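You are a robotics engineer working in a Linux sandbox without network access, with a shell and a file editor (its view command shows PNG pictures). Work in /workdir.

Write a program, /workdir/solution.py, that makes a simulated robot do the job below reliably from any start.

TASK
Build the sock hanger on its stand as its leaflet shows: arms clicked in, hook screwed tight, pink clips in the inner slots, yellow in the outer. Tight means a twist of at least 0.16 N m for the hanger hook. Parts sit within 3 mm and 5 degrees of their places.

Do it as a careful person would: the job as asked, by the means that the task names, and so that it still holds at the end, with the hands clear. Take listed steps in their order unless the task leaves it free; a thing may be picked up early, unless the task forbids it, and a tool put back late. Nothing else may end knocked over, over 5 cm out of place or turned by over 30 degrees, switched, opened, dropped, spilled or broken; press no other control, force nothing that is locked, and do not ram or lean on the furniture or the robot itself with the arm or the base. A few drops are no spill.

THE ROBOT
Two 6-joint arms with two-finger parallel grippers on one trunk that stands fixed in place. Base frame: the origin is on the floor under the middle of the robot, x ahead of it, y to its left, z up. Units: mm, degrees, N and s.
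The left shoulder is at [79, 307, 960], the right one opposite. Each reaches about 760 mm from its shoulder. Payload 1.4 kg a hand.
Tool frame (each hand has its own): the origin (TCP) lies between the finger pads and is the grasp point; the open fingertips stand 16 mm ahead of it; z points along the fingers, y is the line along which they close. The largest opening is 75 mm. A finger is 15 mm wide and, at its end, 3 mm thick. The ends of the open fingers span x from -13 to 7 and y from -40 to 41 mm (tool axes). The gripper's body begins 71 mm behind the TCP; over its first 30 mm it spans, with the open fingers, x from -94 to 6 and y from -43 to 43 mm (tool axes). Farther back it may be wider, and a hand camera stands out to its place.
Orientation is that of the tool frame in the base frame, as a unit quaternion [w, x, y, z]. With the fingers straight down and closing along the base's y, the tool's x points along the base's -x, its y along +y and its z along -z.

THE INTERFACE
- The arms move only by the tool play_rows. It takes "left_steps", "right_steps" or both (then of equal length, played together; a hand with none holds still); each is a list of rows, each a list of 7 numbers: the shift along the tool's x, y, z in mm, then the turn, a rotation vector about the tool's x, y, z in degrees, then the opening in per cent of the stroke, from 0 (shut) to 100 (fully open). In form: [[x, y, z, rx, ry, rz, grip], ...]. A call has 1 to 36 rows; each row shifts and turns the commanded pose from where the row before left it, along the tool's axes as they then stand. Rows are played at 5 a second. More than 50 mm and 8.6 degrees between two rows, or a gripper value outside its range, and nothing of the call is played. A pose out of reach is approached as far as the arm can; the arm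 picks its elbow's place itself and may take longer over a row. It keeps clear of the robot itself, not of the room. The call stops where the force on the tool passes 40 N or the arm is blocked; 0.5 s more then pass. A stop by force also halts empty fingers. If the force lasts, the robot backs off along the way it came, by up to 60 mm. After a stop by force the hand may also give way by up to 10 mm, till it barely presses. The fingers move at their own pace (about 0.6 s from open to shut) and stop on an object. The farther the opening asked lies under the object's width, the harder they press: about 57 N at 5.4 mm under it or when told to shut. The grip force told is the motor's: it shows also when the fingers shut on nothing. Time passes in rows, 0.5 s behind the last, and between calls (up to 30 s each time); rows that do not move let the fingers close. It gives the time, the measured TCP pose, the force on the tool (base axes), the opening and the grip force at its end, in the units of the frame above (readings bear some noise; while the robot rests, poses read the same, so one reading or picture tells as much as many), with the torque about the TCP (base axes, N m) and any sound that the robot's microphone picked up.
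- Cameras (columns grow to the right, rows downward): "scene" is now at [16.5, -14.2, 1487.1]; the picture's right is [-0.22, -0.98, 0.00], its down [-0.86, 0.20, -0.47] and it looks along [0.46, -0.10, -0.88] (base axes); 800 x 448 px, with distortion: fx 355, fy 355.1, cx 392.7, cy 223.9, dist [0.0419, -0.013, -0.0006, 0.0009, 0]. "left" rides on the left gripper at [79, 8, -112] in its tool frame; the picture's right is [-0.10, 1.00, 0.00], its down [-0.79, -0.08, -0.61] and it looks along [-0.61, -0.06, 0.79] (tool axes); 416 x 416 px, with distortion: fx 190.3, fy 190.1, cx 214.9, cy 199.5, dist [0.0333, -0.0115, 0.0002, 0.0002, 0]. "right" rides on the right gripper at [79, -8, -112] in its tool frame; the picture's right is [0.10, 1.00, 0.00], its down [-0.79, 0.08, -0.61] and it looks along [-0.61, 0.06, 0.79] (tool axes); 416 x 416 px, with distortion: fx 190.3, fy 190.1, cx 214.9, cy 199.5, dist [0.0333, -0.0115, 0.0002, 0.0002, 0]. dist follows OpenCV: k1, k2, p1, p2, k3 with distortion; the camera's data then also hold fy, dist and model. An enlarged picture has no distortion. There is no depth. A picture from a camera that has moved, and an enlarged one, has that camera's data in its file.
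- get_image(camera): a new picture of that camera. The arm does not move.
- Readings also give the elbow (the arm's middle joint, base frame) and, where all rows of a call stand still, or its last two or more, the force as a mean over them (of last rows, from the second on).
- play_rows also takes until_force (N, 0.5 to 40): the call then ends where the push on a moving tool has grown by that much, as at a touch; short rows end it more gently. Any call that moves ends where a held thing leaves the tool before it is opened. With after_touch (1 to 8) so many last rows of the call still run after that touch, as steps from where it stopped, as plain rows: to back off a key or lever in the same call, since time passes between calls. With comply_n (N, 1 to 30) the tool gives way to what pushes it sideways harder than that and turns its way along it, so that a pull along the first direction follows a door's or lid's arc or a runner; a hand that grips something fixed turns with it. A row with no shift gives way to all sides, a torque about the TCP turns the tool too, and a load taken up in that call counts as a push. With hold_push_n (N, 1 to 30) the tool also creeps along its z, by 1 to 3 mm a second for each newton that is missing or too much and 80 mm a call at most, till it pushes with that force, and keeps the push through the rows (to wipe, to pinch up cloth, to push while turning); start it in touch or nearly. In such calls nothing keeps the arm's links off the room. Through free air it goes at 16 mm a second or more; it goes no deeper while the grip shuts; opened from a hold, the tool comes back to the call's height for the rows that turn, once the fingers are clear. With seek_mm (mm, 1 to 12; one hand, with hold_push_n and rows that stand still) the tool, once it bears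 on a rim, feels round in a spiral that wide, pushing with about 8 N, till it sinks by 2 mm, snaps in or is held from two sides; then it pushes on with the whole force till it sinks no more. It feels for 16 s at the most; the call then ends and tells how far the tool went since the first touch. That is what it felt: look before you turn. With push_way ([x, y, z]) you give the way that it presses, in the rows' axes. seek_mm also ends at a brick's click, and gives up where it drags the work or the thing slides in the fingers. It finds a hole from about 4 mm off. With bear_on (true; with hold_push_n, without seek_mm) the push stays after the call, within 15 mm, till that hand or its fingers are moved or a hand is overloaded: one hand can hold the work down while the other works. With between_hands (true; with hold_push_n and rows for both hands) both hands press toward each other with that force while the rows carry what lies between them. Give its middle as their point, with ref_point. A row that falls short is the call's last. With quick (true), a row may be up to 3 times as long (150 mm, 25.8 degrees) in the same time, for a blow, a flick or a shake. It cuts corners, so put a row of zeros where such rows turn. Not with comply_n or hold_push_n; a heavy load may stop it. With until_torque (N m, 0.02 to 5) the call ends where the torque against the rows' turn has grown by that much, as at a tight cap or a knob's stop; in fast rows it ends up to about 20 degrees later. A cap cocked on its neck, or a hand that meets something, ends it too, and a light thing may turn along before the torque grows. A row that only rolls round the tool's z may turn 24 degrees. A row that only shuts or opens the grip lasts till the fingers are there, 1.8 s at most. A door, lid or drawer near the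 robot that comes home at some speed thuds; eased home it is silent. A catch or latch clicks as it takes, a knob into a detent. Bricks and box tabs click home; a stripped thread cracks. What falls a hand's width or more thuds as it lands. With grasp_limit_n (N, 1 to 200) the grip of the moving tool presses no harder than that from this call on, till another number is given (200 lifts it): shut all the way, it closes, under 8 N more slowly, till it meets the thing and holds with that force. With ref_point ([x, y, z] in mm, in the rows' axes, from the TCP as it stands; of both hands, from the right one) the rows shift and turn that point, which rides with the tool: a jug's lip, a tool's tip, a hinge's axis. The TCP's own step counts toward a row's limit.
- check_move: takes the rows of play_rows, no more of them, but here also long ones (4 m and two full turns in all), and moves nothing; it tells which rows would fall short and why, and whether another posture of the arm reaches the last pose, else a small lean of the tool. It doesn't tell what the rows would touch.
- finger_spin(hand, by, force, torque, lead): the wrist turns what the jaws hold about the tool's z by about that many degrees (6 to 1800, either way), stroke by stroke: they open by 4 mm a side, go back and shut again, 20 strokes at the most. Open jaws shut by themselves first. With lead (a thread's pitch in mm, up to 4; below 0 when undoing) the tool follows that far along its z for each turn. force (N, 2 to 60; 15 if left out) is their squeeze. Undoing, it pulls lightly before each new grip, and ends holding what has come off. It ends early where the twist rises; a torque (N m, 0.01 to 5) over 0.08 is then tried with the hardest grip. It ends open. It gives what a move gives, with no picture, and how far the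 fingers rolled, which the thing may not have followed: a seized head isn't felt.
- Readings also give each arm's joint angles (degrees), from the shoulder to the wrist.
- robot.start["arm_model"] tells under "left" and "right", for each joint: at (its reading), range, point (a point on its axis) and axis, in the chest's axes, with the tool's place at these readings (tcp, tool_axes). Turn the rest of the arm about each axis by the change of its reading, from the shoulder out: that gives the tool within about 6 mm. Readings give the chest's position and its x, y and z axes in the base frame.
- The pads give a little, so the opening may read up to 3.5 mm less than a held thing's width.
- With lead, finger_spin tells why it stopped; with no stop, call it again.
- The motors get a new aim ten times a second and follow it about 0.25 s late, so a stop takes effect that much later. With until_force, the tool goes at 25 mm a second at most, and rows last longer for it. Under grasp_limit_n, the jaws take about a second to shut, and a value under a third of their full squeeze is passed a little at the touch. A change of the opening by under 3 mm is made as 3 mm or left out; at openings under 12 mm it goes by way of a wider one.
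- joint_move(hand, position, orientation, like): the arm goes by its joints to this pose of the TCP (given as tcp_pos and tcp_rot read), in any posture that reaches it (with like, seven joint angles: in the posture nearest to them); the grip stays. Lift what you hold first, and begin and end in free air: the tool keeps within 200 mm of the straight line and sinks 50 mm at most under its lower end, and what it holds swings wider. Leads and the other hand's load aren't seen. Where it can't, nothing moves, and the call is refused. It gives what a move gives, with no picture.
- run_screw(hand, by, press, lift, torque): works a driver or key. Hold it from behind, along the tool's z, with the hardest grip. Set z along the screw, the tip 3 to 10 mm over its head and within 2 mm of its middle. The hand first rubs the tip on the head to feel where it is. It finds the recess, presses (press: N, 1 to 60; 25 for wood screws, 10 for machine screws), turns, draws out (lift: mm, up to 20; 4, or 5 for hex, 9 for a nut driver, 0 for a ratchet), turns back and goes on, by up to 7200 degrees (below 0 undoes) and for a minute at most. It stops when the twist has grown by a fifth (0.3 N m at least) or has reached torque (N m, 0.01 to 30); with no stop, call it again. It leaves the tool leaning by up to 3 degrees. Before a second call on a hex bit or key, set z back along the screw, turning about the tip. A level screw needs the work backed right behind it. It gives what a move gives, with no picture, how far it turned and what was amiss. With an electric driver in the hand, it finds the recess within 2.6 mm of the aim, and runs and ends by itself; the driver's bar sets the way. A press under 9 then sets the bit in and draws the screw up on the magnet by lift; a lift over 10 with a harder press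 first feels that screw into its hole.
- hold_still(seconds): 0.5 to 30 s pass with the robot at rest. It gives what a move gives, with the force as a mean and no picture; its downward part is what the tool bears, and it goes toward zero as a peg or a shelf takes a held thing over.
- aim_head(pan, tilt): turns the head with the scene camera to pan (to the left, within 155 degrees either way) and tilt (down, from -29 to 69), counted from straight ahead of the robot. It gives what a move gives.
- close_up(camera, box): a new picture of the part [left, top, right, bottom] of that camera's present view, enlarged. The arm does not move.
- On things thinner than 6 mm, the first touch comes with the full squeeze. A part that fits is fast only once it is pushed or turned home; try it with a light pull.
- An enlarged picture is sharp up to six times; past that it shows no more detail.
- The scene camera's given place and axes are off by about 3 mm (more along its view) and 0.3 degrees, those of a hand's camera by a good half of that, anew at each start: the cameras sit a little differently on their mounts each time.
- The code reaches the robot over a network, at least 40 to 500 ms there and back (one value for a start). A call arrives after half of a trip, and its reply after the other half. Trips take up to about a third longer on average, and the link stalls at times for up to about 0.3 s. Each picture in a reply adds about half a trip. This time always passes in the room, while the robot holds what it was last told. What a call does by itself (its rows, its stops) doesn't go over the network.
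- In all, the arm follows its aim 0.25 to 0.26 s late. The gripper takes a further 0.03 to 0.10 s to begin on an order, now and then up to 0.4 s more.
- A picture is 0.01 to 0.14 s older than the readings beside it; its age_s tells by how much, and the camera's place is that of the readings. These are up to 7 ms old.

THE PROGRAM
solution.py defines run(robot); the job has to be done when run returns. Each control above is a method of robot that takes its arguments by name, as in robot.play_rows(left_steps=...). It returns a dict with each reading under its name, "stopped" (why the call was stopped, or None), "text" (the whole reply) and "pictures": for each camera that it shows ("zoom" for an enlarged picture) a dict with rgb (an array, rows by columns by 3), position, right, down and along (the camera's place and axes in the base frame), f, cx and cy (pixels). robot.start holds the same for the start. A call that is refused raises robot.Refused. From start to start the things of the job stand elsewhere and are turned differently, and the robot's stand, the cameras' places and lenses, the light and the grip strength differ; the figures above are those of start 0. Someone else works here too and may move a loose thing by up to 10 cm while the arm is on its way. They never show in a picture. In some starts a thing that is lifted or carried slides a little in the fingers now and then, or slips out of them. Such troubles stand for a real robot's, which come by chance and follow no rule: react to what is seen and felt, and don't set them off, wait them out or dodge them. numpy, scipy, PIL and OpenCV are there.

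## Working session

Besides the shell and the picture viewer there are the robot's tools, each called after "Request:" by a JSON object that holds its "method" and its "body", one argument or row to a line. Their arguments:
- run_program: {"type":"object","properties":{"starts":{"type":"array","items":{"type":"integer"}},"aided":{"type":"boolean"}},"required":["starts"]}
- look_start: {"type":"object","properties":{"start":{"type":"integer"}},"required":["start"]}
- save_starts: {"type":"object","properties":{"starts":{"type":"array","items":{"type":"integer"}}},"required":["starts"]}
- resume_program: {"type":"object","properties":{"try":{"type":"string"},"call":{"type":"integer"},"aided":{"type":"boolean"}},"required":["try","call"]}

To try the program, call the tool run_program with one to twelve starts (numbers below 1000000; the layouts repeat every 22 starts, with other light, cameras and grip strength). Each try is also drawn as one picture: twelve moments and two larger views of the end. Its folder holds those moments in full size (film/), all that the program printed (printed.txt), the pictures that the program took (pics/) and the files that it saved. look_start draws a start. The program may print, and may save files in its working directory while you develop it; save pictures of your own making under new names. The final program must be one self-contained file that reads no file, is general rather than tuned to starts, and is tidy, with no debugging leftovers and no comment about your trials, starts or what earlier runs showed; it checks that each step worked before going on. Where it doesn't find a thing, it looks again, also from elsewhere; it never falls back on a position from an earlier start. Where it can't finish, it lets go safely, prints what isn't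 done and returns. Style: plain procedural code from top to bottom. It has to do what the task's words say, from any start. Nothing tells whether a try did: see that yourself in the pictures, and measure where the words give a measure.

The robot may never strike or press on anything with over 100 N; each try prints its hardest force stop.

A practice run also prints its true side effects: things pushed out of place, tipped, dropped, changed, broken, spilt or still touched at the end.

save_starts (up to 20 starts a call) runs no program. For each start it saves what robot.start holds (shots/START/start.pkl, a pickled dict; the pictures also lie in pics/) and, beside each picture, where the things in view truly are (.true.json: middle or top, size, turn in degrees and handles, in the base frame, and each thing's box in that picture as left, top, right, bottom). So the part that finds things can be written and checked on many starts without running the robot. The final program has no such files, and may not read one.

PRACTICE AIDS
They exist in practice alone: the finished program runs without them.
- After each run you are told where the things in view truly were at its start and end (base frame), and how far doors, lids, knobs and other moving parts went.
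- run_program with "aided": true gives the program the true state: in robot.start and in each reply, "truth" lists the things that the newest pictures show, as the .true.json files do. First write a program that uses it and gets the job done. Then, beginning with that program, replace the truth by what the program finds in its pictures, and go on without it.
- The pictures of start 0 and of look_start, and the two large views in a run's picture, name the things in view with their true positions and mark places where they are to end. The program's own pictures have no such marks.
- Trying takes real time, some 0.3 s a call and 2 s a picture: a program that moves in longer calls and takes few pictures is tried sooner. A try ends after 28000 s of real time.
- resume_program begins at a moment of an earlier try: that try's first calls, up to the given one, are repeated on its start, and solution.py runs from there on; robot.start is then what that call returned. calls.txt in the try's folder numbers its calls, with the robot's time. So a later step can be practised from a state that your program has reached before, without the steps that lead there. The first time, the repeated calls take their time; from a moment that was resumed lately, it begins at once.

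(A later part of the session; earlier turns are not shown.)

Request:
{"method": "run_program", "body": {
  "starts": [156,159,154,155,157,158,160,161,162,163,164,165]
}}

```text
start 156: the program ran to its end; ended at 2068 s after 1361 calls; force stops 0; side effects: none; picture: runs/062_start156/film.png
truly, at the start (base frame, mm): hanger arm middle [368.0, -17.0, 738.0], turned -59.0 degrees; pink hanger clip middle [344.0, -191.0, 769.0], turned -97.0 degrees; yellow hanger clip middle [339.0, -235.0, 769.0], turned -97.0 degrees; hanger arm middle [409.0, 8.0, 738.0], turned -59.0 degrees; pink hanger clip middle [383.0, -240.0, 769.0], turned -97.0 degrees; yellow hanger clip middle [388.0, -196.0, 769.0], turned -97.0 degrees; hanger arm middle [450.0, 32.0, 738.0], turned -59.0 degrees; pink hanger clip middle [432.0, -202.0, 769.0], turned -97.0 degrees; yellow hanger clip middle [426.0, -246.0, 769.0], turned -97.0 degrees; hanger arm middle [491.0, 57.0, 738.0], turned -59.0 degrees; pink hanger clip middle [470.0, -251.0, 769.0], turned -97.0 degrees; yellow hanger clip middle [475.0, -207.0, 769.0], turned -97.0 degrees; hanger arm middle [532.0, 82.0, 738.0], turned -59.0 degrees; pink hanger clip middle [519.0, -213.0, 769.0], turned -97.0 degrees; yellow hanger clip middle [514.0, -256.0, 769.0], turned -97.0 degrees; hanger arm middle [574.0, 107.0, 738.0], turned -59.0 degrees
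truly, at the end (base frame, mm): hanger arm middle [539.0, -106.0, 810.0], turned -150.0 degrees; pink hanger clip middle [671.0, -107.0, 788.0], turned -29.0 degrees; yellow hanger clip middle [496.0, -132.0, 788.0], turned -151.0 degrees; hanger arm middle [671.0, -34.0, 810.0], turned 30.0 degrees; pink hanger clip middle [540.0, -32.0, 788.0], turned 150.0 degrees; yellow hanger clip middle [607.0, 56.0, 788.0], turned -91.0 degrees; hanger arm middle [608.0, 5.0, 810.0], turned 89.0 degrees; pink hanger clip middle [605.0, 6.0, 788.0], turned -91.0 degrees; yellow hanger clip middle [712.0, -7.0, 788.0], turned -151.0 degrees; hanger arm middle [670.0, -109.0, 810.0], turned -30.0 degrees; pink hanger clip middle [540.0, -108.0, 788.0], turned -151.0 degrees; yellow hanger clip middle [713.0, -131.0, 788.0], turned -30.0 degrees; hanger arm middle [541.0, -30.0, 810.0], turned 149.0 degrees; pink hanger clip middle [605.0, -147.0, 788.0], turned -88.0 degrees; yellow hanger clip middle [497.0, -7.0, 788.0], turned -29.0 degrees; hanger arm middle [603.0, -145.0, 810.0], turned -90.0 degrees
['Setback: a part slipped out of the right han', 'left hand stopped on its way: None', 'The sock hanger is built.']
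calls 1361 real 2325 built 19

start 159: the program ran to its end; ended at 2469 s after 1342 calls; force stops 0; side effects: none; picture: runs/062_start159/film.png
truly, at the start (base frame, mm): hanger arm middle [381.0, 169.0, 738.0], turned -81.0 degrees; pink hanger clip middle [411.0, -183.0, 769.0], turned -101.0 degrees; yellow hanger clip middle [403.0, -226.0, 769.0], turned -101.0 degrees; hanger arm middle [461.0, 17.0, 726.0], turned -165.0 degrees; pink hanger clip middle [446.0, -235.0, 769.0], turned -101.0 degrees; yellow hanger clip middle [454.0, -191.0, 769.0], turned -101.0 degrees; hanger arm middle [444.0, 319.0, 726.0], turned 166.0 degrees; pink hanger clip middle [497.0, -200.0, 769.0], turned -101.0 degrees; yellow hanger clip middle [489.0, -243.0, 769.0], turned -101.0 degrees; hanger arm middle [524.0, 191.0, 738.0], turned -81.0 degrees; pink hanger clip middle [532.0, -251.0, 769.0], turned -101.0 degrees; yellow hanger clip middle [541.0, -208.0, 769.0], turned -101.0 degrees; hanger arm middle [571.0, 199.0, 738.0], turned -81.0 degrees; pink hanger clip middle [584.0, -217.0, 769.0], turned -101.0 degrees; yellow hanger clip middle [575.0, -260.0, 769.0], turned -101.0 degrees; hanger arm middle [619.0, 206.0, 738.0], turned -81.0 degrees
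truly, at the end (base frame, mm): hanger arm middle [604.0, -95.0, 810.0], turned -90.0 degrees; pink hanger clip middle [671.0, -57.0, 788.0], turned -30.0 degrees; yellow hanger clip middle [713.0, 42.0, 788.0], turned -148.0 degrees; hanger arm middle [671.0, 17.0, 810.0], turned 30.0 degrees; pink hanger clip middle [605.0, 56.0, 788.0], turned -91.0 degrees; yellow hanger clip middle [713.0, -82.0, 788.0], turned -31.0 degrees; hanger arm middle [606.0, 56.0, 810.0], turned 90.0 degrees; pink hanger clip middle [540.0, -58.0, 788.0], turned -151.0 degrees; yellow hanger clip middle [605.0, 104.0, 788.0], turned -91.0 degrees; hanger arm middle [539.0, -57.0, 810.0], turned -150.0 degrees; pink hanger clip middle [670.0, 18.0, 788.0], turned -150.0 degrees; yellow hanger clip middle [498.0, -83.0, 788.0], turned -149.0 degrees; hanger arm middle [670.0, -59.0, 810.0], turned -30.0 degrees; pink hanger clip middle [605.0, -96.0, 788.0], turned -89.0 degrees; yellow hanger clip middle [605.0, -144.0, 788.0], turned -91.0 degrees; hanger arm middle [540.0, 19.0, 810.0], turned 150.0 degrees
['part sits so in the fingers that the hand c', 'Setback: a part slipped out of the right han', 'Setback: a part slipped out of the right han', 'The sock hanger is built.']
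calls 1342 real 2608 built 19

start 154: the program ran to its end; ended at 1594 s after 1060 calls; force stops 0; side effects: none; picture: runs/062_start154/film.png
truly, at the start (base frame, mm): hanger arm middle [307.0, 125.0, 738.0], turned -85.0 degrees; pink hanger clip middle [352.0, -205.0, 769.0], turned -112.0 degrees; yellow hanger clip middle [336.0, -246.0, 769.0], turned -112.0 degrees; hanger arm middle [355.0, 129.0, 738.0], turned -85.0 degrees; pink hanger clip middle [377.0, -262.0, 769.0], turned -112.0 degrees; yellow hanger clip middle [393.0, -221.0, 769.0], turned -112.0 degrees; hanger arm middle [402.0, 134.0, 738.0], turned -85.0 degrees; pink hanger clip middle [434.0, -237.0, 769.0], turned -112.0 degrees; yellow hanger clip middle [418.0, -278.0, 769.0], turned -112.0 degrees; hanger arm middle [450.0, 138.0, 738.0], turned -85.0 degrees; pink hanger clip middle [459.0, -294.0, 769.0], turned -112.0 degrees; yellow hanger clip middle [475.0, -253.0, 769.0], turned -112.0 degrees; hanger arm middle [498.0, 143.0, 738.0], turned -85.0 degrees; pink hanger clip middle [516.0, -270.0, 769.0], turned -112.0 degrees; yellow hanger clip middle [500.0, -311.0, 769.0], turned -112.0 degrees; hanger arm middle [546.0, 147.0, 738.0], turned -85.0 degrees
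truly, at the end (base frame, mm): hanger arm middle [621.0, -33.0, 810.0], turned 30.0 degrees; pink hanger clip middle [621.0, -31.0, 788.0], turned -150.0 degrees; yellow hanger clip middle [555.0, 55.0, 788.0], turned -91.0 degrees; hanger arm middle [554.0, -145.0, 810.0], turned -90.0 degrees; pink hanger clip middle [490.0, -108.0, 788.0], turned -150.0 degrees; yellow hanger clip middle [663.0, -8.0, 788.0], turned -150.0 degrees; hanger arm middle [491.0, -31.0, 810.0], turned 150.0 degrees; pink hanger clip middle [490.0, -32.0, 788.0], turned -29.0 degrees; yellow hanger clip middle [664.0, -132.0, 788.0], turned -31.0 degrees; hanger arm middle [489.0, -106.0, 810.0], turned -150.0 degrees; pink hanger clip middle [556.0, -146.0, 788.0], turned -91.0 degrees; yellow hanger clip middle [555.0, -194.0, 788.0], turned -90.0 degrees; hanger arm middle [620.0, -109.0, 810.0], turned -30.0 degrees; pink hanger clip middle [555.0, 6.0, 788.0], turned -88.0 degrees; yellow hanger clip middle [448.0, -132.0, 788.0], turned -149.0 degrees; hanger arm middle [557.0, 6.0, 810.0], turned 90.0 degrees
['The sock hanger is built.']
calls 1060 real 1838 built 19

start 155: the program ran to its end; ended at 1513 s after 1012 calls; force stops 0; side effects: none; picture: runs/062_start155/film.png
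truly, at the start (base frame, mm): hanger arm middle [321.0, 73.0, 738.0], turned -43.0 degrees; pink hanger clip middle [418.0, -100.0, 769.0], turned -75.0 degrees; yellow hanger clip middle [429.0, -142.0, 769.0], turned -75.0 degrees; hanger arm middle [228.0, 293.0, 726.0], turned 33.0 degrees; pink hanger clip middle [472.0, -131.0, 769.0], turned -75.0 degrees; yellow hanger clip middle [460.0, -88.0, 769.0], turned -75.0 degrees; hanger arm middle [386.0, 144.0, 738.0], turned -43.0 degrees; pink hanger clip middle [503.0, -77.0, 769.0], turned -75.0 degrees; yellow hanger clip middle [514.0, -119.0, 769.0], turned -75.0 degrees; hanger arm middle [418.0, 179.0, 738.0], turned -43.0 degrees; pink hanger clip middle [557.0, -108.0, 769.0], turned -75.0 degrees; yellow hanger clip middle [545.0, -65.0, 769.0], turned -75.0 degrees; hanger arm middle [451.0, 214.0, 738.0], turned -43.0 degrees; pink hanger clip middle [588.0, -54.0, 769.0], turned -75.0 degrees; yellow hanger clip middle [599.0, -96.0, 769.0], turned -75.0 degrees; hanger arm middle [484.0, 250.0, 738.0], turned -43.0 degrees
truly, at the end (base frame, mm): hanger arm middle [475.0, 78.0, 810.0], turned -166.0 degrees; pink hanger clip middle [622.0, 116.0, 788.0], turned -165.0 degrees; yellow hanger clip middle [669.0, 129.0, 788.0], turned 15.0 degrees; hanger arm middle [622.0, 114.0, 810.0], turned 15.0 degrees; pink hanger clip middle [495.0, 149.0, 788.0], turned -45.0 degrees; yellow hanger clip middle [637.0, 7.0, 788.0], turned -47.0 degrees; hanger arm middle [526.0, 24.0, 810.0], turned -106.0 degrees; pink hanger clip middle [567.0, 170.0, 788.0], turned -104.0 degrees; yellow hanger clip middle [580.0, 216.0, 788.0], turned -105.0 degrees; hanger arm middle [569.0, 168.0, 810.0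], turned 75.0 degrees; pink hanger clip middle [475.0, 76.0, 788.0], turned -164.0 degrees; yellow hanger clip middle [428.0, 64.0, 788.0], turned -166.0 degrees; hanger arm middle [601.0, 41.0, 810.0], turned -45.0 degrees; pink hanger clip middle [603.0, 42.0, 788.0], turned -46.0 degrees; yellow hanger clip middle [459.0, 185.0, 788.0], turned -47.0 degrees; hanger arm middle [496.0, 151.0, 810.0], turned 135.0 degrees
['The sock hanger is built.']
calls 1012 real 1685 built 19

start 157: the program ran to its end; ended at 2371 s after 1174 calls; force stops 0; side effects: none; picture: runs/062_start157/film.png
truly, at the start (base frame, mm): hanger arm middle [320.0, 313.0, 738.0], turned -117.0 degrees; pink hanger clip middle [308.0, -247.0, 769.0], turned -79.0 degrees; yellow hanger clip middle [316.0, -291.0, 769.0], turned -79.0 degrees; hanger arm middle [363.0, 291.0, 738.0], turned -117.0 degrees; pink hanger clip middle [360.0, -282.0, 769.0], turned -79.0 degrees; yellow hanger clip middle [352.0, -239.0, 769.0], turned -79.0 degrees; hanger arm middle [405.0, 269.0, 738.0], turned -117.0 degrees; pink hanger clip middle [395.0, -231.0, 769.0], turned -79.0 degrees; yellow hanger clip middle [403.0, -274.0, 769.0], turned -79.0 degrees; hanger arm middle [470.0, -55.0, 726.0], turned 122.0 degrees; pink hanger clip middle [446.0, -266.0, 769.0], turned -79.0 degrees; yellow hanger clip middle [438.0, -223.0, 769.0], turned -79.0 degrees; hanger arm middle [491.0, 225.0, 738.0], turned -117.0 degrees; pink hanger clip middle [481.0, -215.0, 769.0], turned -79.0 degrees; yellow hanger clip middle [489.0, -258.0, 769.0], turned -79.0 degrees; hanger arm middle [533.0, 203.0, 738.0], turned -117.0 degrees
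truly, at the end (base frame, mm): hanger arm middle [621.0, 16.0, 810.0], turned 30.0 degrees; pink hanger clip middle [554.0, 55.0, 788.0], turned -90.0 degrees; yellow hanger clip middle [555.0, -146.0, 788.0], turned -90.0 degrees; hanger arm middle [490.0, 19.0, 810.0], turned 150.0 degrees; pink hanger clip middle [490.0, -58.0, 788.0], turned 30.0 degrees; yellow hanger clip middle [555.0, 104.0, 788.0], turned -89.0 degrees; hanger arm middle [553.0, -95.0, 810.0], turned -90.0 degrees; pink hanger clip middle [622.0, 17.0, 788.0], turned -150.0 degrees; yellow hanger clip middle [447.0, -82.0, 788.0], turned -150.0 degrees; hanger arm middle [620.0, -59.0, 810.0], turned -30.0 degrees; pink hanger clip middle [621.0, -57.0, 788.0], turned -31.0 degrees; yellow hanger clip middle [663.0, 43.0, 788.0], turned -150.0 degrees; hanger arm middle [489.0, -56.0, 810.0], turned -150.0 degrees; pink hanger clip middle [556.0, -95.0, 788.0], turned -90.0 degrees; yellow hanger clip middle [447.0, 42.0, 788.0], turned -29.0 degrees; hanger arm middle [557.0, 56.0, 810.0], turned 90.0 degrees
['The sock hanger is built.']
calls 1174 real 2347 built 19

start 158: the program ran to its end; ended at 1824 s after 1096 calls; force stops 0; side effects: none; picture: runs/062_start158/film.png
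truly, at the start (base frame, mm): hanger arm middle [309.0, 266.0, 738.0], turned -102.0 degrees; pink hanger clip middle [278.0, -187.0, 769.0], turned -89.0 degrees; yellow hanger clip middle [279.0, -231.0, 769.0], turned -89.0 degrees; hanger arm middle [356.0, 256.0, 738.0], turned -102.0 degrees; pink hanger clip middle [323.0, -230.0, 769.0], turned -89.0 degrees; yellow hanger clip middle [322.0, -186.0, 769.0], turned -89.0 degrees; hanger arm middle [403.0, 246.0, 738.0], turned -102.0 degrees; pink hanger clip middle [366.0, -185.0, 769.0], turned -89.0 degrees; yellow hanger clip middle [367.0, -229.0, 769.0], turned -89.0 degrees; hanger arm middle [450.0, 236.0, 738.0], turned -102.0 degrees; pink hanger clip middle [411.0, -228.0, 769.0], turned -89.0 degrees; yellow hanger clip middle [410.0, -184.0, 769.0], turned -89.0 degrees; hanger arm middle [497.0, 226.0, 738.0], turned -102.0 degrees; pink hanger clip middle [454.0, -183.0, 769.0], turned -89.0 degrees; yellow hanger clip middle [455.0, -227.0, 769.0], turned -89.0 degrees; hanger arm middle [544.0, 216.0, 738.0], turned -102.0 degrees
truly, at the end (base frame, mm): hanger arm middle [507.0, 55.0, 810.0], turned 90.0 degrees; pink hanger clip middle [505.0, 55.0, 788.0], turned -89.0 degrees; yellow hanger clip middle [508.0, -146.0, 788.0], turned -88.0 degrees; hanger arm middle [505.0, -96.0, 810.0], turned -89.0 degrees; pink hanger clip middle [441.0, -59.0, 788.0], turned -150.0 degrees; yellow hanger clip middle [506.0, 104.0, 788.0], turned -91.0 degrees; hanger arm middle [571.0, 17.0, 810.0], turned 30.0 degrees; pink hanger clip middle [571.0, 19.0, 788.0], turned -152.0 degrees; yellow hanger clip middle [398.0, -84.0, 788.0], turned -149.0 degrees; hanger arm middle [439.0, -57.0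, 810.0], turned -150.0 degrees; pink hanger clip middle [507.0, -95.0, 788.0], turned -89.0 degrees; yellow hanger clip middle [613.0, 43.0, 788.0], turned -151.0 degrees; hanger arm middle [440.0, 19.0, 810.0], turned 150.0 degrees; pink hanger clip middle [440.0, 17.0, 788.0], turned -28.0 degrees; yellow hanger clip middle [615.0, -81.0, 788.0], turned -30.0 degrees; hanger arm middle [570.0, -59.0, 810.0], turned -30.0 degrees
['The sock hanger is built.']
calls 1096 real 2012 built 19

start 160: the program ran to its end; ended at 1346 s after 957 calls; force stops 0; side effects: none; picture: runs/062_start160/film.png
truly, at the start (base frame, mm): hanger arm middle [256.0, 144.0, 738.0], turned -107.0 degrees; pink hanger clip middle [345.0, -268.0, 769.0], turned -99.0 degrees; yellow hanger clip middle [339.0, -312.0, 769.0], turned -99.0 degrees; hanger arm middle [302.0, 130.0, 738.0], turned -107.0 degrees; pink hanger clip middle [382.0, -318.0, 769.0], turned -99.0 degrees; yellow hanger clip middle [389.0, -275.0, 769.0], turned -99.0 degrees; hanger arm middle [426.0, 278.0, 726.0], turned 170.0 degrees; pink hanger clip middle [432.0, -282.0, 769.0], turned -99.0 degrees; yellow hanger clip middle [426.0, -325.0, 769.0], turned -99.0 degrees; hanger arm middle [393.0, 102.0, 738.0], turned -107.0 degrees; pink hanger clip middle [469.0, -332.0, 769.0], turned -99.0 degrees; yellow hanger clip middle [476.0, -288.0, 769.0], turned -99.0 degrees; hanger arm middle [439.0, 88.0, 738.0], turned -107.0 degrees; pink hanger clip middle [519.0, -295.0, 769.0], turned -99.0 degrees; yellow hanger clip middle [512.0, -339.0, 769.0], turned -99.0 degrees; hanger arm middle [485.0, 73.0, 738.0], turned -107.0 degrees
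truly, at the end (base frame, mm): hanger arm middle [504.0, -145.0, 810.0], turned -90.0 degrees; pink hanger clip middle [572.0, -33.0, 788.0], turned -154.0 degrees; yellow hanger clip middle [506.0, -195.0, 788.0], turned -90.0 degrees; hanger arm middle [441.0, -30.0, 810.0], turned 149.0 degrees; pink hanger clip middle [439.0, -31.0, 788.0], turned -29.0 degrees; yellow hanger clip middle [396.0, -130.0, 788.0], turned 30.0 degrees; hanger arm middle [438.0, -105.0, 810.0], turned -151.0 degrees; pink hanger clip middle [440.0, -107.0, 788.0], turned 31.0 degrees; yellow hanger clip middle [398.0, -6.0, 788.0], turned -30.0 degrees; hanger arm middle [569.0, -110.0, 810.0], turned -31.0 degrees; pink hanger clip middle [571.0, -108.0, 788.0], turned -31.0 degrees; yellow hanger clip middle [613.0, -133.0, 788.0], turned -31.0 degrees; hanger arm middle [507.0, 6.0, 810.0], turned 90.0 degrees; pink hanger clip middle [506.0, -145.0, 788.0], turned -91.0 degrees; yellow hanger clip middle [613.0, -7.0, 788.0], turned -150.0 degrees; hanger arm middle [571.0, -34.0, 810.0], turned 30.0 degrees
['The sock hanger is built.']
calls 957 real 1533 built 19

start 161: the program ran to its end; ended at 2209 s after 1167 calls; force stops 0; side effects: none; picture: runs/062_start161/film.png
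truly, at the start (base frame, mm): hanger arm middle [244.0, 93.0, 738.0], turned -41.0 degrees; pink hanger clip middle [424.0, -115.0, 769.0], turned -68.0 degrees; yellow hanger clip middle [441.0, -156.0, 769.0], turned -68.0 degrees; hanger arm middle [275.0, 129.0, 738.0], turned -41.0 degrees; pink hanger clip middle [482.0, -139.0, 769.0], turned -68.0 degrees; yellow hanger clip middle [465.0, -99.0, 769.0], turned -68.0 degrees; hanger arm middle [307.0, 165.0, 738.0], turned -41.0 degrees; pink hanger clip middle [506.0, -82.0, 769.0], turned -68.0 degrees; yellow hanger clip middle [522.0, -123.0, 769.0], turned -68.0 degrees; hanger arm middle [338.0, 201.0, 738.0], turned -41.0 degrees; pink hanger clip middle [563.0, -106.0, 769.0], turned -68.0 degrees; yellow hanger clip middle [546.0, -65.0, 769.0], turned -68.0 degrees; hanger arm middle [370.0, 237.0, 738.0], turned -41.0 degrees; pink hanger clip middle [587.0, -48.0, 769.0], turned -68.0 degrees; yellow hanger clip middle [604.0, -89.0, 769.0], turned -68.0 degrees; hanger arm middle [402.0, 273.0, 738.0], turned -41.0 degrees
truly, at the end (base frame, mm): hanger arm middle [475.0, 78.0, 810.0], turned -165.0 degrees; pink hanger clip middle [622.0, 116.0, 788.0], turned -165.0 degrees; yellow hanger clip middle [669.0, 129.0, 788.0], turned 15.0 degrees; hanger arm middle [527.0, 23.0, 810.0], turned -105.0 degrees; pink hanger clip middle [495.0, 149.0, 788.0], turned -45.0 degrees; yellow hanger clip middle [637.0, 7.0, 788.0], turned -46.0 degrees; hanger arm middle [569.0, 168.0, 810.0], turned 75.0 degrees; pink hanger clip middle [567.0, 169.0, 788.0], turned -105.0 degrees; yellow hanger clip middle [579.0, 216.0, 788.0], turned -105.0 degrees; hanger arm middle [600.0, 41.0, 810.0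], turned -45.0 degrees; pink hanger clip middle [476.0, 76.0, 788.0], turned -166.0 degrees; yellow hanger clip middle [428.0, 63.0, 788.0], turned -166.0 degrees; hanger arm middle [622.0, 114.0, 810.0], turned 15.0 degrees; pink hanger clip middle [530.0, 22.0, 788.0], turned -104.0 degrees; yellow hanger clip middle [459.0, 184.0, 788.0], turned -47.0 degrees; hanger arm middle [496.0, 150.0, 810.0], turned 135.0 degrees
['The sock hanger is built.']
calls 1167 real 2347 built 19

start 162: the program ran to its end; ended at 1970 s after 1036 calls; force stops 0; side effects: none; picture: runs/062_start162/film.png
truly, at the start (base frame, mm): hanger arm middle [251.0, 63.0, 738.0], turned -104.0 degrees; pink hanger clip middle [376.0, -196.0, 769.0], turned -103.0 degrees; yellow hanger clip middle [366.0, -238.0, 769.0], turned -103.0 degrees; hanger arm middle [297.0, 51.0, 738.0], turned -104.0 degrees; pink hanger clip middle [408.0, -248.0, 769.0], turned -103.0 degrees; yellow hanger clip middle [419.0, -206.0, 769.0], turned -103.0 degrees; hanger arm middle [344.0, 39.0, 738.0], turned -104.0 degrees; pink hanger clip middle [461.0, -216.0, 769.0], turned -103.0 degrees; yellow hanger clip middle [451.0, -259.0, 769.0], turned -103.0 degrees; hanger arm middle [390.0, 27.0, 738.0], turned -104.0 degrees; pink hanger clip middle [494.0, -269.0, 769.0], turned -103.0 degrees; yellow hanger clip middle [504.0, -226.0, 769.0], turned -103.0 degrees; hanger arm middle [437.0, 15.0, 738.0], turned -104.0 degrees; pink hanger clip middle [547.0, -236.0, 769.0], turned -103.0 degrees; yellow hanger clip middle [537.0, -279.0, 769.0], turned -103.0 degrees; hanger arm middle [483.0, 3.0, 738.0], turned -104.0 degrees
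truly, at the end (base frame, mm): hanger arm middle [506.0, -44.0, 810.0], turned 90.0 degrees; pink hanger clip middle [571.0, -157.0, 788.0], turned -29.0 degrees; yellow hanger clip middle [397.0, -58.0, 788.0], turned -30.0 degrees; hanger arm middle [504.0, -195.0, 810.0], turned -90.0 degrees; pink hanger clip middle [440.0, -158.0, 788.0], turned 30.0 degrees; yellow hanger clip middle [506.0, -246.0, 788.0], turned -91.0 degrees; hanger arm middle [440.0, -81.0, 810.0], turned 150.0 degrees; pink hanger clip middle [571.0, -81.0, 788.0], turned -149.0 degrees; yellow hanger clip middle [614.0, -182.0, 788.0], turned -31.0 degrees; hanger arm middle [439.0, -157.0, 810.0], turned -150.0 degrees; pink hanger clip middle [504.0, -43.0, 788.0], turned -90.0 degrees; yellow hanger clip middle [398.0, -183.0, 788.0], turned -150.0 degrees; hanger arm middle [571.0, -83.0, 810.0], turned 30.0 degrees; pink hanger clip middle [440.0, -83.0, 788.0], turned -30.0 degrees; yellow hanger clip middle [504.0, 5.0, 788.0], turned -92.0 degrees; hanger arm middle [570.0, -159.0, 810.0], turned -30.0 degrees
['Setback: a part slipped out of the right han', 'Setback: a part slipped out of the right han', 'The sock hanger is built.']
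calls 1036 real 2126 built 19

start 163: the program ran to its end; ended at 1648 s after 1102 calls; force stops 0; side effects: none; picture: runs/062_start163/film.png
truly, at the start (base frame, mm): hanger arm middle [294.0, 11.0, 738.0], turned -75.0 degrees; pink hanger clip middle [345.0, -304.0, 769.0], turned -68.0 degrees; yellow hanger clip middle [362.0, -344.0, 769.0], turned -68.0 degrees; hanger arm middle [341.0, 24.0, 738.0], turned -75.0 degrees; pink hanger clip middle [402.0, -328.0, 769.0], turned -68.0 degrees; yellow hanger clip middle [386.0, -287.0, 769.0], turned -68.0 degrees; hanger arm middle [387.0, 36.0, 738.0], turned -75.0 degrees; pink hanger clip middle [427.0, -271.0, 769.0], turned -68.0 degrees; yellow hanger clip middle [443.0, -312.0, 769.0], turned -68.0 degrees; hanger arm middle [433.0, 49.0, 738.0], turned -75.0 degrees; pink hanger clip middle [484.0, -295.0, 769.0], turned -68.0 degrees; yellow hanger clip middle [468.0, -254.0, 769.0], turned -68.0 degrees; hanger arm middle [480.0, 61.0, 738.0], turned -75.0 degrees; pink hanger clip middle [509.0, -238.0, 769.0], turned -68.0 degrees; yellow hanger clip middle [525.0, -279.0, 769.0], turned -68.0 degrees; hanger arm middle [526.0, 73.0, 738.0], turned -75.0 degrees
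truly, at the end (base frame, mm): hanger arm middle [554.0, -145.0, 810.0], turned -90.0 degrees; pink hanger clip middle [621.0, -31.0, 788.0], turned 31.0 degrees; yellow hanger clip middle [555.0, 55.0, 788.0], turned -89.0 degrees; hanger arm middle [620.0, -109.0, 810.0], turned -30.0 degrees; pink hanger clip middle [489.0, -108.0, 788.0], turned 32.0 degrees; yellow hanger clip middle [447.0, -132.0, 788.0], turned -150.0 degrees; hanger arm middle [490.0, -31.0, 810.0], turned 150.0 degrees; pink hanger clip middle [556.0, -145.0, 788.0], turned -88.0 degrees; yellow hanger clip middle [664.0, -132.0, 788.0], turned -32.0 degrees; hanger arm middle [557.0, 6.0, 810.0], turned 90.0 degrees; pink hanger clip middle [556.0, 7.0, 788.0], turned -90.0 degrees; yellow hanger clip middle [447.0, -8.0, 788.0], turned -30.0 degrees; hanger arm middle [489.0, -106.0, 810.0], turned -151.0 degrees; pink hanger clip middle [489.0, -32.0, 788.0], turned -29.0 degrees; yellow hanger clip middle [663.0, -7.0, 788.0], turned -149.0 degrees; hanger arm middle [621.0, -34.0, 810.0], turned 30.0 degrees
['The sock hanger is built.']
calls 1102 real 1852 built 19

start 164: the program ran to its end; ended at 1730 s after 1125 calls; force stops 0; side effects: none; picture: runs/062_start164/film.png
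truly, at the start (base frame, mm): hanger arm middle [447.0, 164.0, 738.0], turned -125.0 degrees; pink hanger clip middle [421.0, -89.0, 769.0], turned -160.0 degrees; yellow hanger clip middle [380.0, -105.0, 769.0], turned -160.0 degrees; hanger arm middle [486.0, 136.0, 738.0], turned -125.0 degrees; pink hanger clip middle [395.0, -146.0, 769.0], turned -160.0 degrees; yellow hanger clip middle [437.0, -131.0, 769.0], turned -160.0 degrees; hanger arm middle [526.0, 109.0, 738.0], turned -125.0 degrees; pink hanger clip middle [452.0, -172.0, 769.0], turned -160.0 degrees; yellow hanger clip middle [411.0, -187.0, 769.0], turned -160.0 degrees; hanger arm middle [565.0, 82.0, 738.0], turned -125.0 degrees; pink hanger clip middle [426.0, -228.0, 769.0], turned -160.0 degrees; yellow hanger clip middle [467.0, -213.0, 769.0], turned -160.0 degrees; hanger arm middle [605.0, 55.0, 738.0], turned -125.0 degrees; pink hanger clip middle [483.0, -254.0, 769.0], turned -160.0 degrees; yellow hanger clip middle [441.0, -270.0, 769.0], turned -160.0 degrees; hanger arm middle [644.0, 27.0, 738.0], turned -125.0 degrees
truly, at the end (base frame, mm): hanger arm middle [447.0, -103.0, 810.0], turned 166.0 degrees; pink hanger clip middle [573.0, -68.0, 788.0], turned -134.0 degrees; yellow hanger clip middle [608.0, -33.0, 788.0], turned -134.0 degrees; hanger arm middle [592.0, -144.0, 810.0], turned -14.0 degrees; pink hanger clip middle [467.0, -178.0, 788.0], turned 47.0 degrees; yellow hanger clip middle [486.0, -4.0, 788.0], turned 106.0 degrees; hanger arm middle [466.0, -176.0, 810.0], turned -135.0 degrees; pink hanger clip middle [499.0, -50.0, 788.0], turned 107.0 degrees; yellow hanger clip middle [398.0, -93.0, 788.0], turned 167.0 degrees; hanger arm middle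 [538.0, -197.0, 810.0], turned -75.0 degrees; pink hanger clip middle [540.0, -197.0, 788.0], turned 104.0 degrees; yellow hanger clip middle [553.0, -243.0, 788.0], turned -75.0 degrees; hanger arm middle [574.0, -71.0, 810.0], turned 45.0 degrees; pink hanger clip middle [446.0, -105.0, 788.0], turned 169.0 degrees; yellow hanger clip middle [433.0, -212.0, 788.0], turned -135.0 degrees; hanger arm middle [501.0, -50.0, 810.0], turned 105.0 degrees
['The sock hanger is built.']
calls 1125 real 2072 built 19

start 165: the program ran to its end; ended at 3183 s after 1567 calls; force stops 0; side effects: none; picture: runs/062_start165/film.png
truly, at the start (base frame, mm): hanger arm middle [346.0, 235.0, 738.0], turned -100.0 degrees; pink hanger clip middle [455.0, -251.0, 769.0], turned -81.0 degrees; yellow hanger clip middle [461.0, -294.0, 769.0], turned -81.0 degrees; hanger arm middle [393.0, 227.0, 738.0], turned -100.0 degrees; pink hanger clip middle [505.0, -287.0, 769.0], turned -81.0 degrees; yellow hanger clip middle [498.0, -244.0, 769.0], turned -81.0 degrees; hanger arm middle [403.0, 61.0, 726.0], turned 14.0 degrees; pink hanger clip middle [542.0, -237.0, 769.0], turned -81.0 degrees; yellow hanger clip middle [548.0, -281.0, 769.0], turned -81.0 degrees; hanger arm middle [488.0, 210.0, 738.0], turned -100.0 degrees; pink hanger clip middle [592.0, -274.0, 769.0], turned -81.0 degrees; yellow hanger clip middle [585.0, -230.0, 769.0], turned -81.0 degrees; hanger arm middle [535.0, 202.0, 738.0], turned -100.0 degrees; pink hanger clip middle [629.0, -224.0, 769.0], turned -81.0 degrees; yellow hanger clip middle [635.0, -267.0, 769.0], turned -81.0 degrees; hanger arm middle [582.0, 194.0, 738.0], turned -100.0 degrees
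truly, at the end (base frame, mm): hanger arm middle [539.0, -56.0, 810.0], turned -150.0 degrees; pink hanger clip middle [671.0, 19.0, 788.0], turned -150.0 degrees; yellow hanger clip middle [603.0, -145.0, 788.0], turned -93.0 degrees; hanger arm middle [671.0, 16.0, 810.0], turned 30.0 degrees; pink hanger clip middle [605.0, -96.0, 788.0], turned -92.0 degrees; yellow hanger clip middle [714.0, 43.0, 788.0], turned -150.0 degrees; hanger arm middle [669.0, -60.0, 810.0], turned -31.0 degrees; pink hanger clip middle [540.0, -58.0, 788.0], turned 30.0 degrees; yellow hanger clip middle [497.0, 42.0, 788.0], turned -30.0 degrees; hanger arm middle [607.0, 56.0, 810.0], turned 89.0 degrees; pink hanger clip middle [540.0, 18.0, 788.0], turned -29.0 degrees; yellow hanger clip middle [606.0, 105.0, 788.0], turned -91.0 degrees; hanger arm middle [603.0, -95.0, 810.0], turned -91.0 degrees; pink hanger clip middle [671.0, -58.0, 788.0], turned -31.0 degrees; yellow hanger clip middle [713.0, -83.0, 788.0], turned -31.0 degrees; hanger arm middle [540.0, 19.0, 810.0], turned 150.0 degrees
['next hook part is not seen', 'next hook part is not seen', "hand's camera does not make out an arm's sl", 'The sock hanger is built.']
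calls 1567 real 3279 built 19
```

```bash
cd /workdir; for d in runs/062_start*; do echo "$d $(grep '^stroke' $d/log.txt | tail -2 | cut -c1-50 | tr '\n' '|') snaps $(grep -c 'heard: snap' $d/log.txt) pops $(grep -c 'pop' $d/log.txt) pokes $(grep -c '^poke' $d/log.txt) thud $(grep -c thud $d/log.txt)"; done; grep -n -B3 -A3 "Setback" runs/062_start165/log.txt | cut -c1-220; grep -E "^[0-9]+\.[0-9] |Setback" runs/062_start165/log.txt | cut -c1-170
```

```text
runs/062_start154 stroke 72 -81 9.5 -9.5 0.08 stopped in row 3 (righ|stroke 71 -82 9.49 -9.9 0.12 stopped in row 3 (rig| snaps 6 pops 0 pokes 0 thud 0
runs/062_start155 stroke 10 -136 9.47 -10.4 0.35 None|stroke 8 -137 9.45 -11.7 0.18 stopped in row 3 (le| snaps 6 pops 0 pokes 0 thud 0
runs/062_start156 stroke 10 -31 9.9 -11.7 0.21 stopped in row 4 (rig|stroke 9 -33 9.89 -12.1 0.24 stopped in row 3 (rig| snaps 6 pops 0 pokes 0 thud 0
runs/062_start157 stroke -22 -1 9.34 -11.7 0.22 stopped in row 3 (ri|stroke -22 -1 9.34 -11.4 0.25 stopped in row 3 (ri| snaps 6 pops 0 pokes 0 thud 0
runs/062_start158 stroke 65 -80 9.35 -9.8 0.33 None|stroke 59 -84 9.33 -12.8 0.45 None| snaps 6 pops 0 pokes 0 thud 0
runs/062_start159 stroke 55 20 9.3 -11.2 0.18 stopped in row 3 (righ|stroke 54 20 9.29 -11.8 0.2 stopped in row 3 (righ| snaps 6 pops 0 pokes 6 thud 0
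runs/062_start160 stroke -27 127 9.63 -9.7 0.33 None|stroke -32 121 9.69 -10.2 0.32 None| snaps 6 pops 0 pokes 0 thud 0
runs/062_start161 stroke -37 4 9.49 -11.3 0.23 stopped in row 3 (lef|stroke -37 5 9.45 -10.3 0.15 stopped in row 3 (lef| snaps 6 pops 0 pokes 0 thud 0
runs/062_start162 stroke 59 19 9.5 -10.9 0.41 None|stroke 57 18 9.54 -12.1 0.24 stopped in row 3 (rig| snaps 6 pops 0 pokes 0 thud 0
runs/062_start163 stroke -13 127 9.3 -10.0 0.29 None|stroke -19 121 9.35 -10.6 0.37 None| snaps 6 pops 0 pokes 0 thud 0
runs/062_start164 stroke -23 172 9.67 -11.2 0.16 stopped in row 3 (r|stroke -23 172 9.67 -11.1 0.22 stopped in row 3 (r| snaps 6 pops 0 pokes 0 thud 0
runs/062_start165 stroke 46 -92 9.36 -9.8 0.28 None|stroke 41 -96 9.33 -10.5 0.32 None| snaps 6 pops 0 pokes 0 thud 0
259-leaflet 63.5 [0. 0. 0.]
260-block 49.1 [0. 0. 0.]
261---- call 495 real 1159
262:Setback: the next hook part is not seen
263-   way 7 [864, 911, 922, 926, 924, 915, 924, 1010] 1.0
264-   check ('arm', 1) 0.99 406 [ 0.09 -0.33  0.47 -0.33  0.18 -0.68]
265-   check ('arm', 5) 0.91 482 [ 0.45  0.77  0.16  0.22  0.25 -0.42]
--
307-leaflet 61.7 [0. 0. 0.]
308-block 49.2 [0. 0. 0.]
309---- call 579 real 1544
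310:Setback: the next hook part is not seen
311-   way 7 [866, 912, 922, 927, 925, 917, 926, 1010] 1.0
312-   check ('arm', 1) 0.99 393 [-0.11 -0.55 -0.02 -0.14  0.07 -0.64]
313-   check ('arm', 5) 0.89 482 [ 0.43  0.69  0.13  0.15  0.29 -0.46]
--
802-   fit 304 see_slot l 0.6 103 [ 0.12 -1.78  4.61  0.2   0.41  0.29]
803-   fit 305 see_slot l 0.51 74 [-0.86  0.19  1.02 -0.25  0.89  0.08]
804-   fit 306 see_slot l 0.51 81 [-0.89 -0.57  4.14 -0.12  0.41  0.41]
805:Setback: the hand's camera does not make out an arm's slot
806-   way 212 [837, 910, 935, 966, 948, 940, 874, 818, 790, 798] 23.0
807-   way 18 [776, 856, 915, 925, 930, 932, 929, 921, 956] 2.0
808-   check ('arm', 1) 0.93 388 [ 0.01 -0.43 -0.08 -0.35  0.36 -0.79]
284.5 arm table [503. 283. 737.] left -> pocket ('arm', 1)  7 -90 50 [6.2, 8.2, 0.1, 0.2, 6.8, 6.3]
389.0 arm table [330.  44. 734.] left -> pocket ('arm', 5)   -30 50 [0.2, 6.3]
485.2 arm table [362. 308. 737.] right -> pocket ('arm', 3)   29 45 [0.2]
555.0 arm table [409. 300. 736.] left -> table None via  -80 31 [13.5, 1.1, 6.8]
601.0 arm table [432. -13. 732.] right -> pocket ('arm', 0)   30 40 [6.5, 1.1, 14.7]
664.7 arm table [551. 275. 736.] left -> table None via  -40 31 [1.1, 14.7]
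712.2 arm table [ 417. -167.  732.] right -> pocket ('arm', 4)  7 90 45 [1.1, 7.7]
810.9 arm table [597. 267. 737.] left -> table None via  -140 6 [11.9]
854.0 arm table [418.  48. 733.] left -> pocket ('arm', 2)   -30 35 [1.1]
Setback: the next hook part is not seen
Setback: the next hook part is not seen
1426.3 hook table [723. 289. 740.] left -> table None via  -140 55 [11.2]
1511.3 hook table [417. -22. 718.] right -> stud ('hook', 0)   60 45 [0.2]
2044.5 pink hole [ 455. -250.  799.] right -> slot ('pink', 3) via  35 25 [15.1, 0.4, 0.1, 0.0, 0.0, 1.3]
2112.8 pink slot [541. -63. 818.] left -> slot ('pink', 0)   -41 55 [5.8, 0.1, 0.1, 0.0, 0.0, 2.3]
2180.7 pink hole [ 679. -261.  798.] right -> slot ('pink', 1)   25 50 [5.8, 0.1, 0.0, 0.0, 2.5]
2250.2 pink hole [ 629. -224.  798.] right -> slot ('pink', 5)   44 50 [0.1, 0.0, 0.0, 2.4]
2304.0 pink hole [ 592. -274.  799.] right -> slot ('pink', 2)   67 40 [0.1, 0.0, 0.0]
2360.3 pink hole [ 505. -287.  799.] right -> slot ('pink', 4)   9 35 [0.0, 0.0]
2413.7 pink hole [ 542. -237.  798.] right -> slot ('pink', 3)   61 30 [0.0]
2482.2 yellow hole [ 498. -243.  799.] right -> slot ('yellow', 3) via  5 25 [10.1, 1.6, 0.0, 0.0, 0.0, 1.6]
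2553.8 yellow slot [502. -93. 818.] left -> slot ('yellow', 0)   -50 70 [3.1, 0.1, 0.0, 0.0, 0.0, 1.6]
2623.0 yellow hole [ 461. -293.  800.] left -> slot ('yellow', 1)   -75 70 [2.0, 0.0, 0.0, 0.0, 1.6]
Setback: the hand's camera does not make out an arm's slot
2700.8 yellow hole [ 583. -229.  802.] left -> slot ('yellow', 1)   -40 75 [2.4, 0.0, 0.0, 0.0, 1.6]
2773.2 yellow hole [ 633. -267.  802.] right -> slot ('yellow', 5)   19 55 [0.0, 0.0, 0.0, 1.5]
2874.9 yellow hole [ 546. -279.  802.] right -> slot ('yellow', 2)   41 30 [0.0, 0.0, 0.0]
2923.9 yellow hole [ 670. -217.  801.] right -> slot ('yellow', 3)   -35 45 [0.2, 0.2]
2975.6 yellow table [356.  74. 727.] left -> slot ('yellow', 4) via  -4 75 [9.5]
3054.5 yellow slot [ 618. -145.  818.] right -> slot ('yellow', 4)   -24 35 [0.1]
```

```bash
cd /workdir; grep -n -B12 -A6 "Setback" runs/062_start156/log.txt | cut -c1-240;  grep -E "^[0-9]+\.[0-9] |Setback|^seat" runs/062_start156/log.txt | cut -c1-170 | tail -40; grep -E "^[0-9]+\.[0-9] |Setback|^seat" runs/062_start160/log.txt | cut -c1-170 | tail -26
```

```text
156-   fit 44 in_hand l 0.79 98 [ 1.07  0.12 -0.47  0.26 -0.05 -0.22]
157-   held arm 0.79 98 [ 1.07  0.12 -0.47  0.26 -0.05 -0.22]
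158-   fit 45 find l 0.88 384 [-0.13  0.36  0.45  0.69  0.18  0.22]
159---- call 296 real 453
160-481.0 arm table [423. 152. 734.] right -> pocket ('arm', 0)   30 40 [6.1, 1.8, 6.6]
161-   way 16 [786, 866, 908, 912, 914, 914, 912, 907, 966] 2.0
162-   way 19 [1011, 925, 918, 929, 934, 931, 923, 909, 845] 2.0
163-   fit 46 find r 0.85 369 [-0.25  3.01 -3.2  -1.63 -0.44  0.12]
164-   fit 47 find r 0.81 332 [-0.49 -0.38  0.72  1.26  0.23 -0.05]
165-   fit 48 in_hand r 0.85 110 [ 0.82  0.57  1.06 -0.22  0.27 -0.47]
166-   held arm 0.85 110 [ 0.82  0.57  1.06 -0.22  0.27 -0.47]
167-   way 62 [786, 805, 865, 886] 23.0
168:Setback: a part slipped out of the right hand
169-   way 11 [828, 908, 923, 933, 935, 930, 917, 948] 1.0
170-   check ('arm', 5) 0.89 484 [ 0.54 -0.04  0.14  0.31 -0.44  0.02]
171-   check ('arm', 3) 0.97 509 [-0.05  0.07  0.42  0.48  0.87  0.12]
172-   check ('arm', 1) 0.97 444 [ 1.12  0.48  0.84 -0.58 -0.57 -1.15]
173-   leaflet 0.94 727 [-6.06  2.25 -3.72  0.   -0.   -0.17]
174-   lying scene block [480 221] 0.45 0.76 [ 450. -232.  722.] [ 0.   -0.01  1.  ]
--
187-leaflet 14.0 [0. 0. 0.]
188-block 7.8 [0. 0. 0.]
189-cost 7.3
190-539.8 fetch arm [466. 104. 728.] 54 left -> [463. 192. 733.] 6 [100.   1.   6.] [ 0.26 -0.88] [-0.62 -0.63]
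191-   way 17 [867, 899, 900, 901, 900, 899, 897, 838] 2.0
192-   fit 49 find l 0.91 467 [ 2.06 -0.29 -0.75  0.34 -0.13 -0.37]
193-   fit 50 find l 0.89 401 [ 2.15 -1.19 -0.43 -0.41 -0.06  0.58]
194-   fit 51 in_hand l 0.23 211 [ 1.68 -0.91  3.59 -0.77 -0.   -0.14]
195-   fit 52 in_hand l 0.55 221 [  4.47   5.09  42.18  78.11  19.63 -18.14]
196-   held arm 0.55 221 [-1.59  5.09 -5.07 79.71 -2.85  0.59]
197-   way 1096 [783, 800, 792, 795, 809, 795, 790, 792, 802, 819, 841, 820, 807] 1000.0
198-   play#350 travel  l t 591.0 [386.75 288.11 777.42]  F [0.5 1.6 4.3] op 8.2  ["left hand out of reach, approached as far as the arm can: row 29 (row 29: the arm would meet the robot's body; short by 4.0 mm and 1.0 degrees)"]
199:Setback: the left hand stopped on its way: None
200-   way 44 [782, 785, 769, 784, 781, 786, 800, 794] 2.0
201-   way 17 [784, 864, 902, 901, 903, 964] 2.0
202-   check ('arm', 5) 0.89 484 [ 0.55 -0.05  0.14  0.3  -0.43  0.03]
203-   check ('arm', 3) 0.97 509 [-0.05  0.08  0.41  0.5   0.87  0.12]
204-   check ('arm', 1) 0.97 440 [ 1.13  0.49  0.83 -0.58 -0.62 -1.1 ]
205-   leaflet 0.93 727 [-6.08  2.24 -3.72  0.   -0.   -0.18]
442.9 arm table [371.  74. 737.] left -> table None via  40 19 [13.1, 1.2, 5.5]
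481.0 arm table [423. 152. 734.] right -> pocket ('arm', 0)   30 40 [6.1, 1.8, 6.6]
Setback: a part slipped out of the right hand
539.8 fetch arm [466. 104. 728.] 54 left -> [463. 192. 733.] 6 [100.   1.   6.] [ 0.26 -0.88] [-0.62 -0.63]
Setback: the left hand stopped on its way: None
611.9 fetch arm [376. 314. 731.] 90 left -> [440. 160. 856.] 90 [56.  3.  4.] [-0.   -0.67] [-0.   -0.74]
658.5 arm table [437. 165. 856.] left -> table None via 2 -140 29 [23.9, 2.2, 7.8]
695.9 arm table [368. 207. 732.] right -> pocket ('arm', 0)   31 45 [14.8, 1.2, 6.8]
746.7 arm table [391. 209. 734.] right -> pocket ('arm', 4)  7 91 45 [1.2, 6.7]
785.5 arm table [499. 149. 737.] left -> table None via  -100 19 [8.3]
819.8 arm table [432. 256. 734.] right -> pocket ('arm', 2)   -30 40 [1.3]
918.0 hook table [ 394. -120.  720.] right -> stud ('hook', 0)   61 40 [0.1]
1299.5 pink hole [ 554. -271.  803.] right -> slot ('pink', 3) via  17 25 [15.0, 0.3, 0.0, 0.0, 0.0, 1.2]
seat [ 0.04  0.65  1.03  0.3  -0.02 -0.13] -0.6 0.92 106 5.4
1354.5 pink slot [ 544. -114.  818.] left -> slot ('pink', 0)   -30 70 [8.0, 0.3, 0.0, 0.0, 0.0, 1.9]
seat [-1.21  2.72 -0.07 -0.61 -0.55 -0.26] 2.7 0.86 162 5.2
1415.8 pink slot [671. -27. 818.] left -> slot ('pink', 0)   -70 80 [12.6, 11.6, 8.2, 8.2, 13.6, 16.5]
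seat [ 0.83 -0.54  0.52 -2.24  0.27  0.91] -0.5 0.85 301 4.3
1462.9 pink hole [ 343. -193.  802.] right -> slot ('pink', 5)   39 45 [0.3, 0.0, 0.0, 0.0, 1.4]
seat [-0.26 -0.19  0.97 -1.74  0.73  0.8 ] 0.2 0.83 320 7.5
1524.7 pink hole [ 430. -207.  802.] left -> slot ('pink', 1)   -27 45 [1.2, 0.1, 0.0, 0.0]
seat [ 0.28 -2.37  1.54 -1.7   1.3   1.65] -2.4 0.76 359 2.5
1582.2 pink hole [ 380. -243.  802.] right -> slot ('pink', 2)   -22 45 [0.3, 0.0, 0.0]
seat [-1.9   0.52  0.12 -0.52 -2.35  1.42] -0.5 0.63 158 5.4
1640.4 pink hole [ 517. -220.  803.] right -> slot ('pink', 4)   15 30 [0.0, 0.0]
seat [ 0.58  0.68  0.77 -0.99 -0.03  1.05] -0.7 0.9 292 6.1
1678.3 pink hole [ 467. -257.  803.] right -> slot ('pink', 3)   26 25 [0.0]
seat [-0.46  0.61  1.   -0.19  0.25  0.01] -0.6 0.9 87 5.8
1727.4 yellow hole [ 425. -251.  799.] left -> slot ('yellow', 0)   -50 75 [9.6, 0.1, 0.0, 0.0, 0.0, 1.4]
seat [ 0.54 -1.27  0.29 -2.67 -0.26 -0.34] -1.3 0.83 224 5.4
1787.7 yellow hole [ 475. -214.  800.] right -> slot ('yellow', 5)   20 55 [0.1, 0.0, 0.0, 0.0, 1.4]
seat [-1.   -0.17  0.78 -1.26  1.58  0.06] 0.2 0.82 344 7.0
1847.0 yellow hole [ 388. -201.  799.] left -> slot ('yellow', 1)   -18 40 [0.1, 0.0, 0.0, 0.0]
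seat [-1.68 -2.4   1.69 -1.64  1.16  2.05] -2.4 0.8 364 3.7
1895.2 yellow hole [ 562. -228.  801.] right -> slot ('yellow', 4)   24 30 [0.0, 0.0, 0.0]
seat [ 0.63 -0.36  1.21 -1.54 -0.61 -1.15] 0.4 0.9 334 5.6
1941.4 yellow hole [ 512. -265.  800.] right -> slot ('yellow', 2)   56 25 [0.0, 0.0]
seat [ 0.6   0.02  0.21 -1.28 -0.36  1.38] 0.0 0.85 285 4.8
1978.7 yellow hole [ 338. -237.  798.] right -> slot ('yellow', 3)   -35 25 [0.0]
seat [ 0.34  0.17  1.04 -1.53 -0.51 -0.86] -0.2 0.9 302 6.5
376.4 arm table [420. 172. 732.] left -> pocket ('arm', 5)   -32 40 [6.1]
425.2 hook table [622. 141. 720.] left -> stud ('hook', 0)   -3 40 [0.1]
788.6 pink hole [ 344. -274.  798.] right -> slot ('pink', 0)   34 35 [3.1, 0.3, 0.0, 0.0, 0.0, 0.0]
seat [ 0.44 -1.09  1.06  0.86 -0.25 -0.02] 1.1 0.84 85 5.9
835.7 pink hole [ 555. -350.  800.] right -> slot ('pink', 1)   11 30 [1.0, 0.0, 0.0, 0.0, 0.1]
seat [-0.36  1.99  1.79  2.13  0.19  2.45] -2.0 0.88 292 3.1
873.2 pink hole [ 468. -337.  799.] right -> slot ('pink', 5)   68 35 [0.0, 0.0, 0.0, 0.0]
seat [ 0.45 -0.22  0.82  0.66  0.19 -0.08] -0.2 0.96 268 5.9
914.6 pink hole [ 431. -287.  799.] right -> slot ('pink', 3)   66 25 [0.0, 0.0, 0.0]
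seat [-0.79  1.16  0.82  0.37 -1.13  2.24] -1.2 0.88 300 4.9
964.4 pink hole [ 518. -300.  800.] right -> slot ('pink', 4)   0 25 [0.0, 0.0]
seat [ 0.6  -1.24  0.11  1.45 -0.33 -0.44] -1.2 0.88 277 6.5
1001.4 pink hole [ 381. -324.  798.] right -> slot ('pink', 2)   51 25 [0.0]
seat [0.37 0.18 0.11 1.08 0.06 1.48] -0.2 0.9 273 4.3
1050.4 yellow hole [ 512. -344.  800.] right -> slot ('yellow', 0)   -10 50 [2.3, 0.0, 0.0, 0.0, 0.0, 0.0]
seat [-0.09  0.13  0.33  1.22  2.05 -0.24] -0.1 0.87 342 5.3
1098.9 yellow hole [ 562. -307.  800.] right -> slot ('yellow', 1)   25 35 [0.0, 0.0, 0.0, 0.0, 0.0]
seat [ 0.41 -0.07  0.2   1.85  0.75 -1.23] 0.1 0.9 332 5.7
1139.4 yellow hole [ 475. -293.  800.] right -> slot ('yellow', 5)   31 35 [0.0, 0.0, 0.0, 0.0]
seat [-0.61 -0.92  0.07  1.33 -1.4  -0.48] -0.9 0.91 332 6.2
1181.9 yellow hole [ 425. -330.  799.] right -> slot ('yellow', 2)   31 25 [0.0, 0.0, 0.0]
seat [-1.1  -0.38 -0.62  1.62 -1.19  1.33] 0.4 0.88 310 4.7
1220.6 yellow hole [ 388. -280.  799.] right -> slot ('yellow', 3)   90 25 [0.0, 0.0]
seat [-0.75 -0.2   0.06  0.97 -0.75  0.52] 0.2 0.88 298 3.7
1260.9 yellow hole [ 338. -317.  799.] right -> slot ('yellow', 4)   -31 25 [0.0]
seat [-0.93 -1.06  0.12  1.41 -1.01 -0.34] -1.0 0.91 289 6.4
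```

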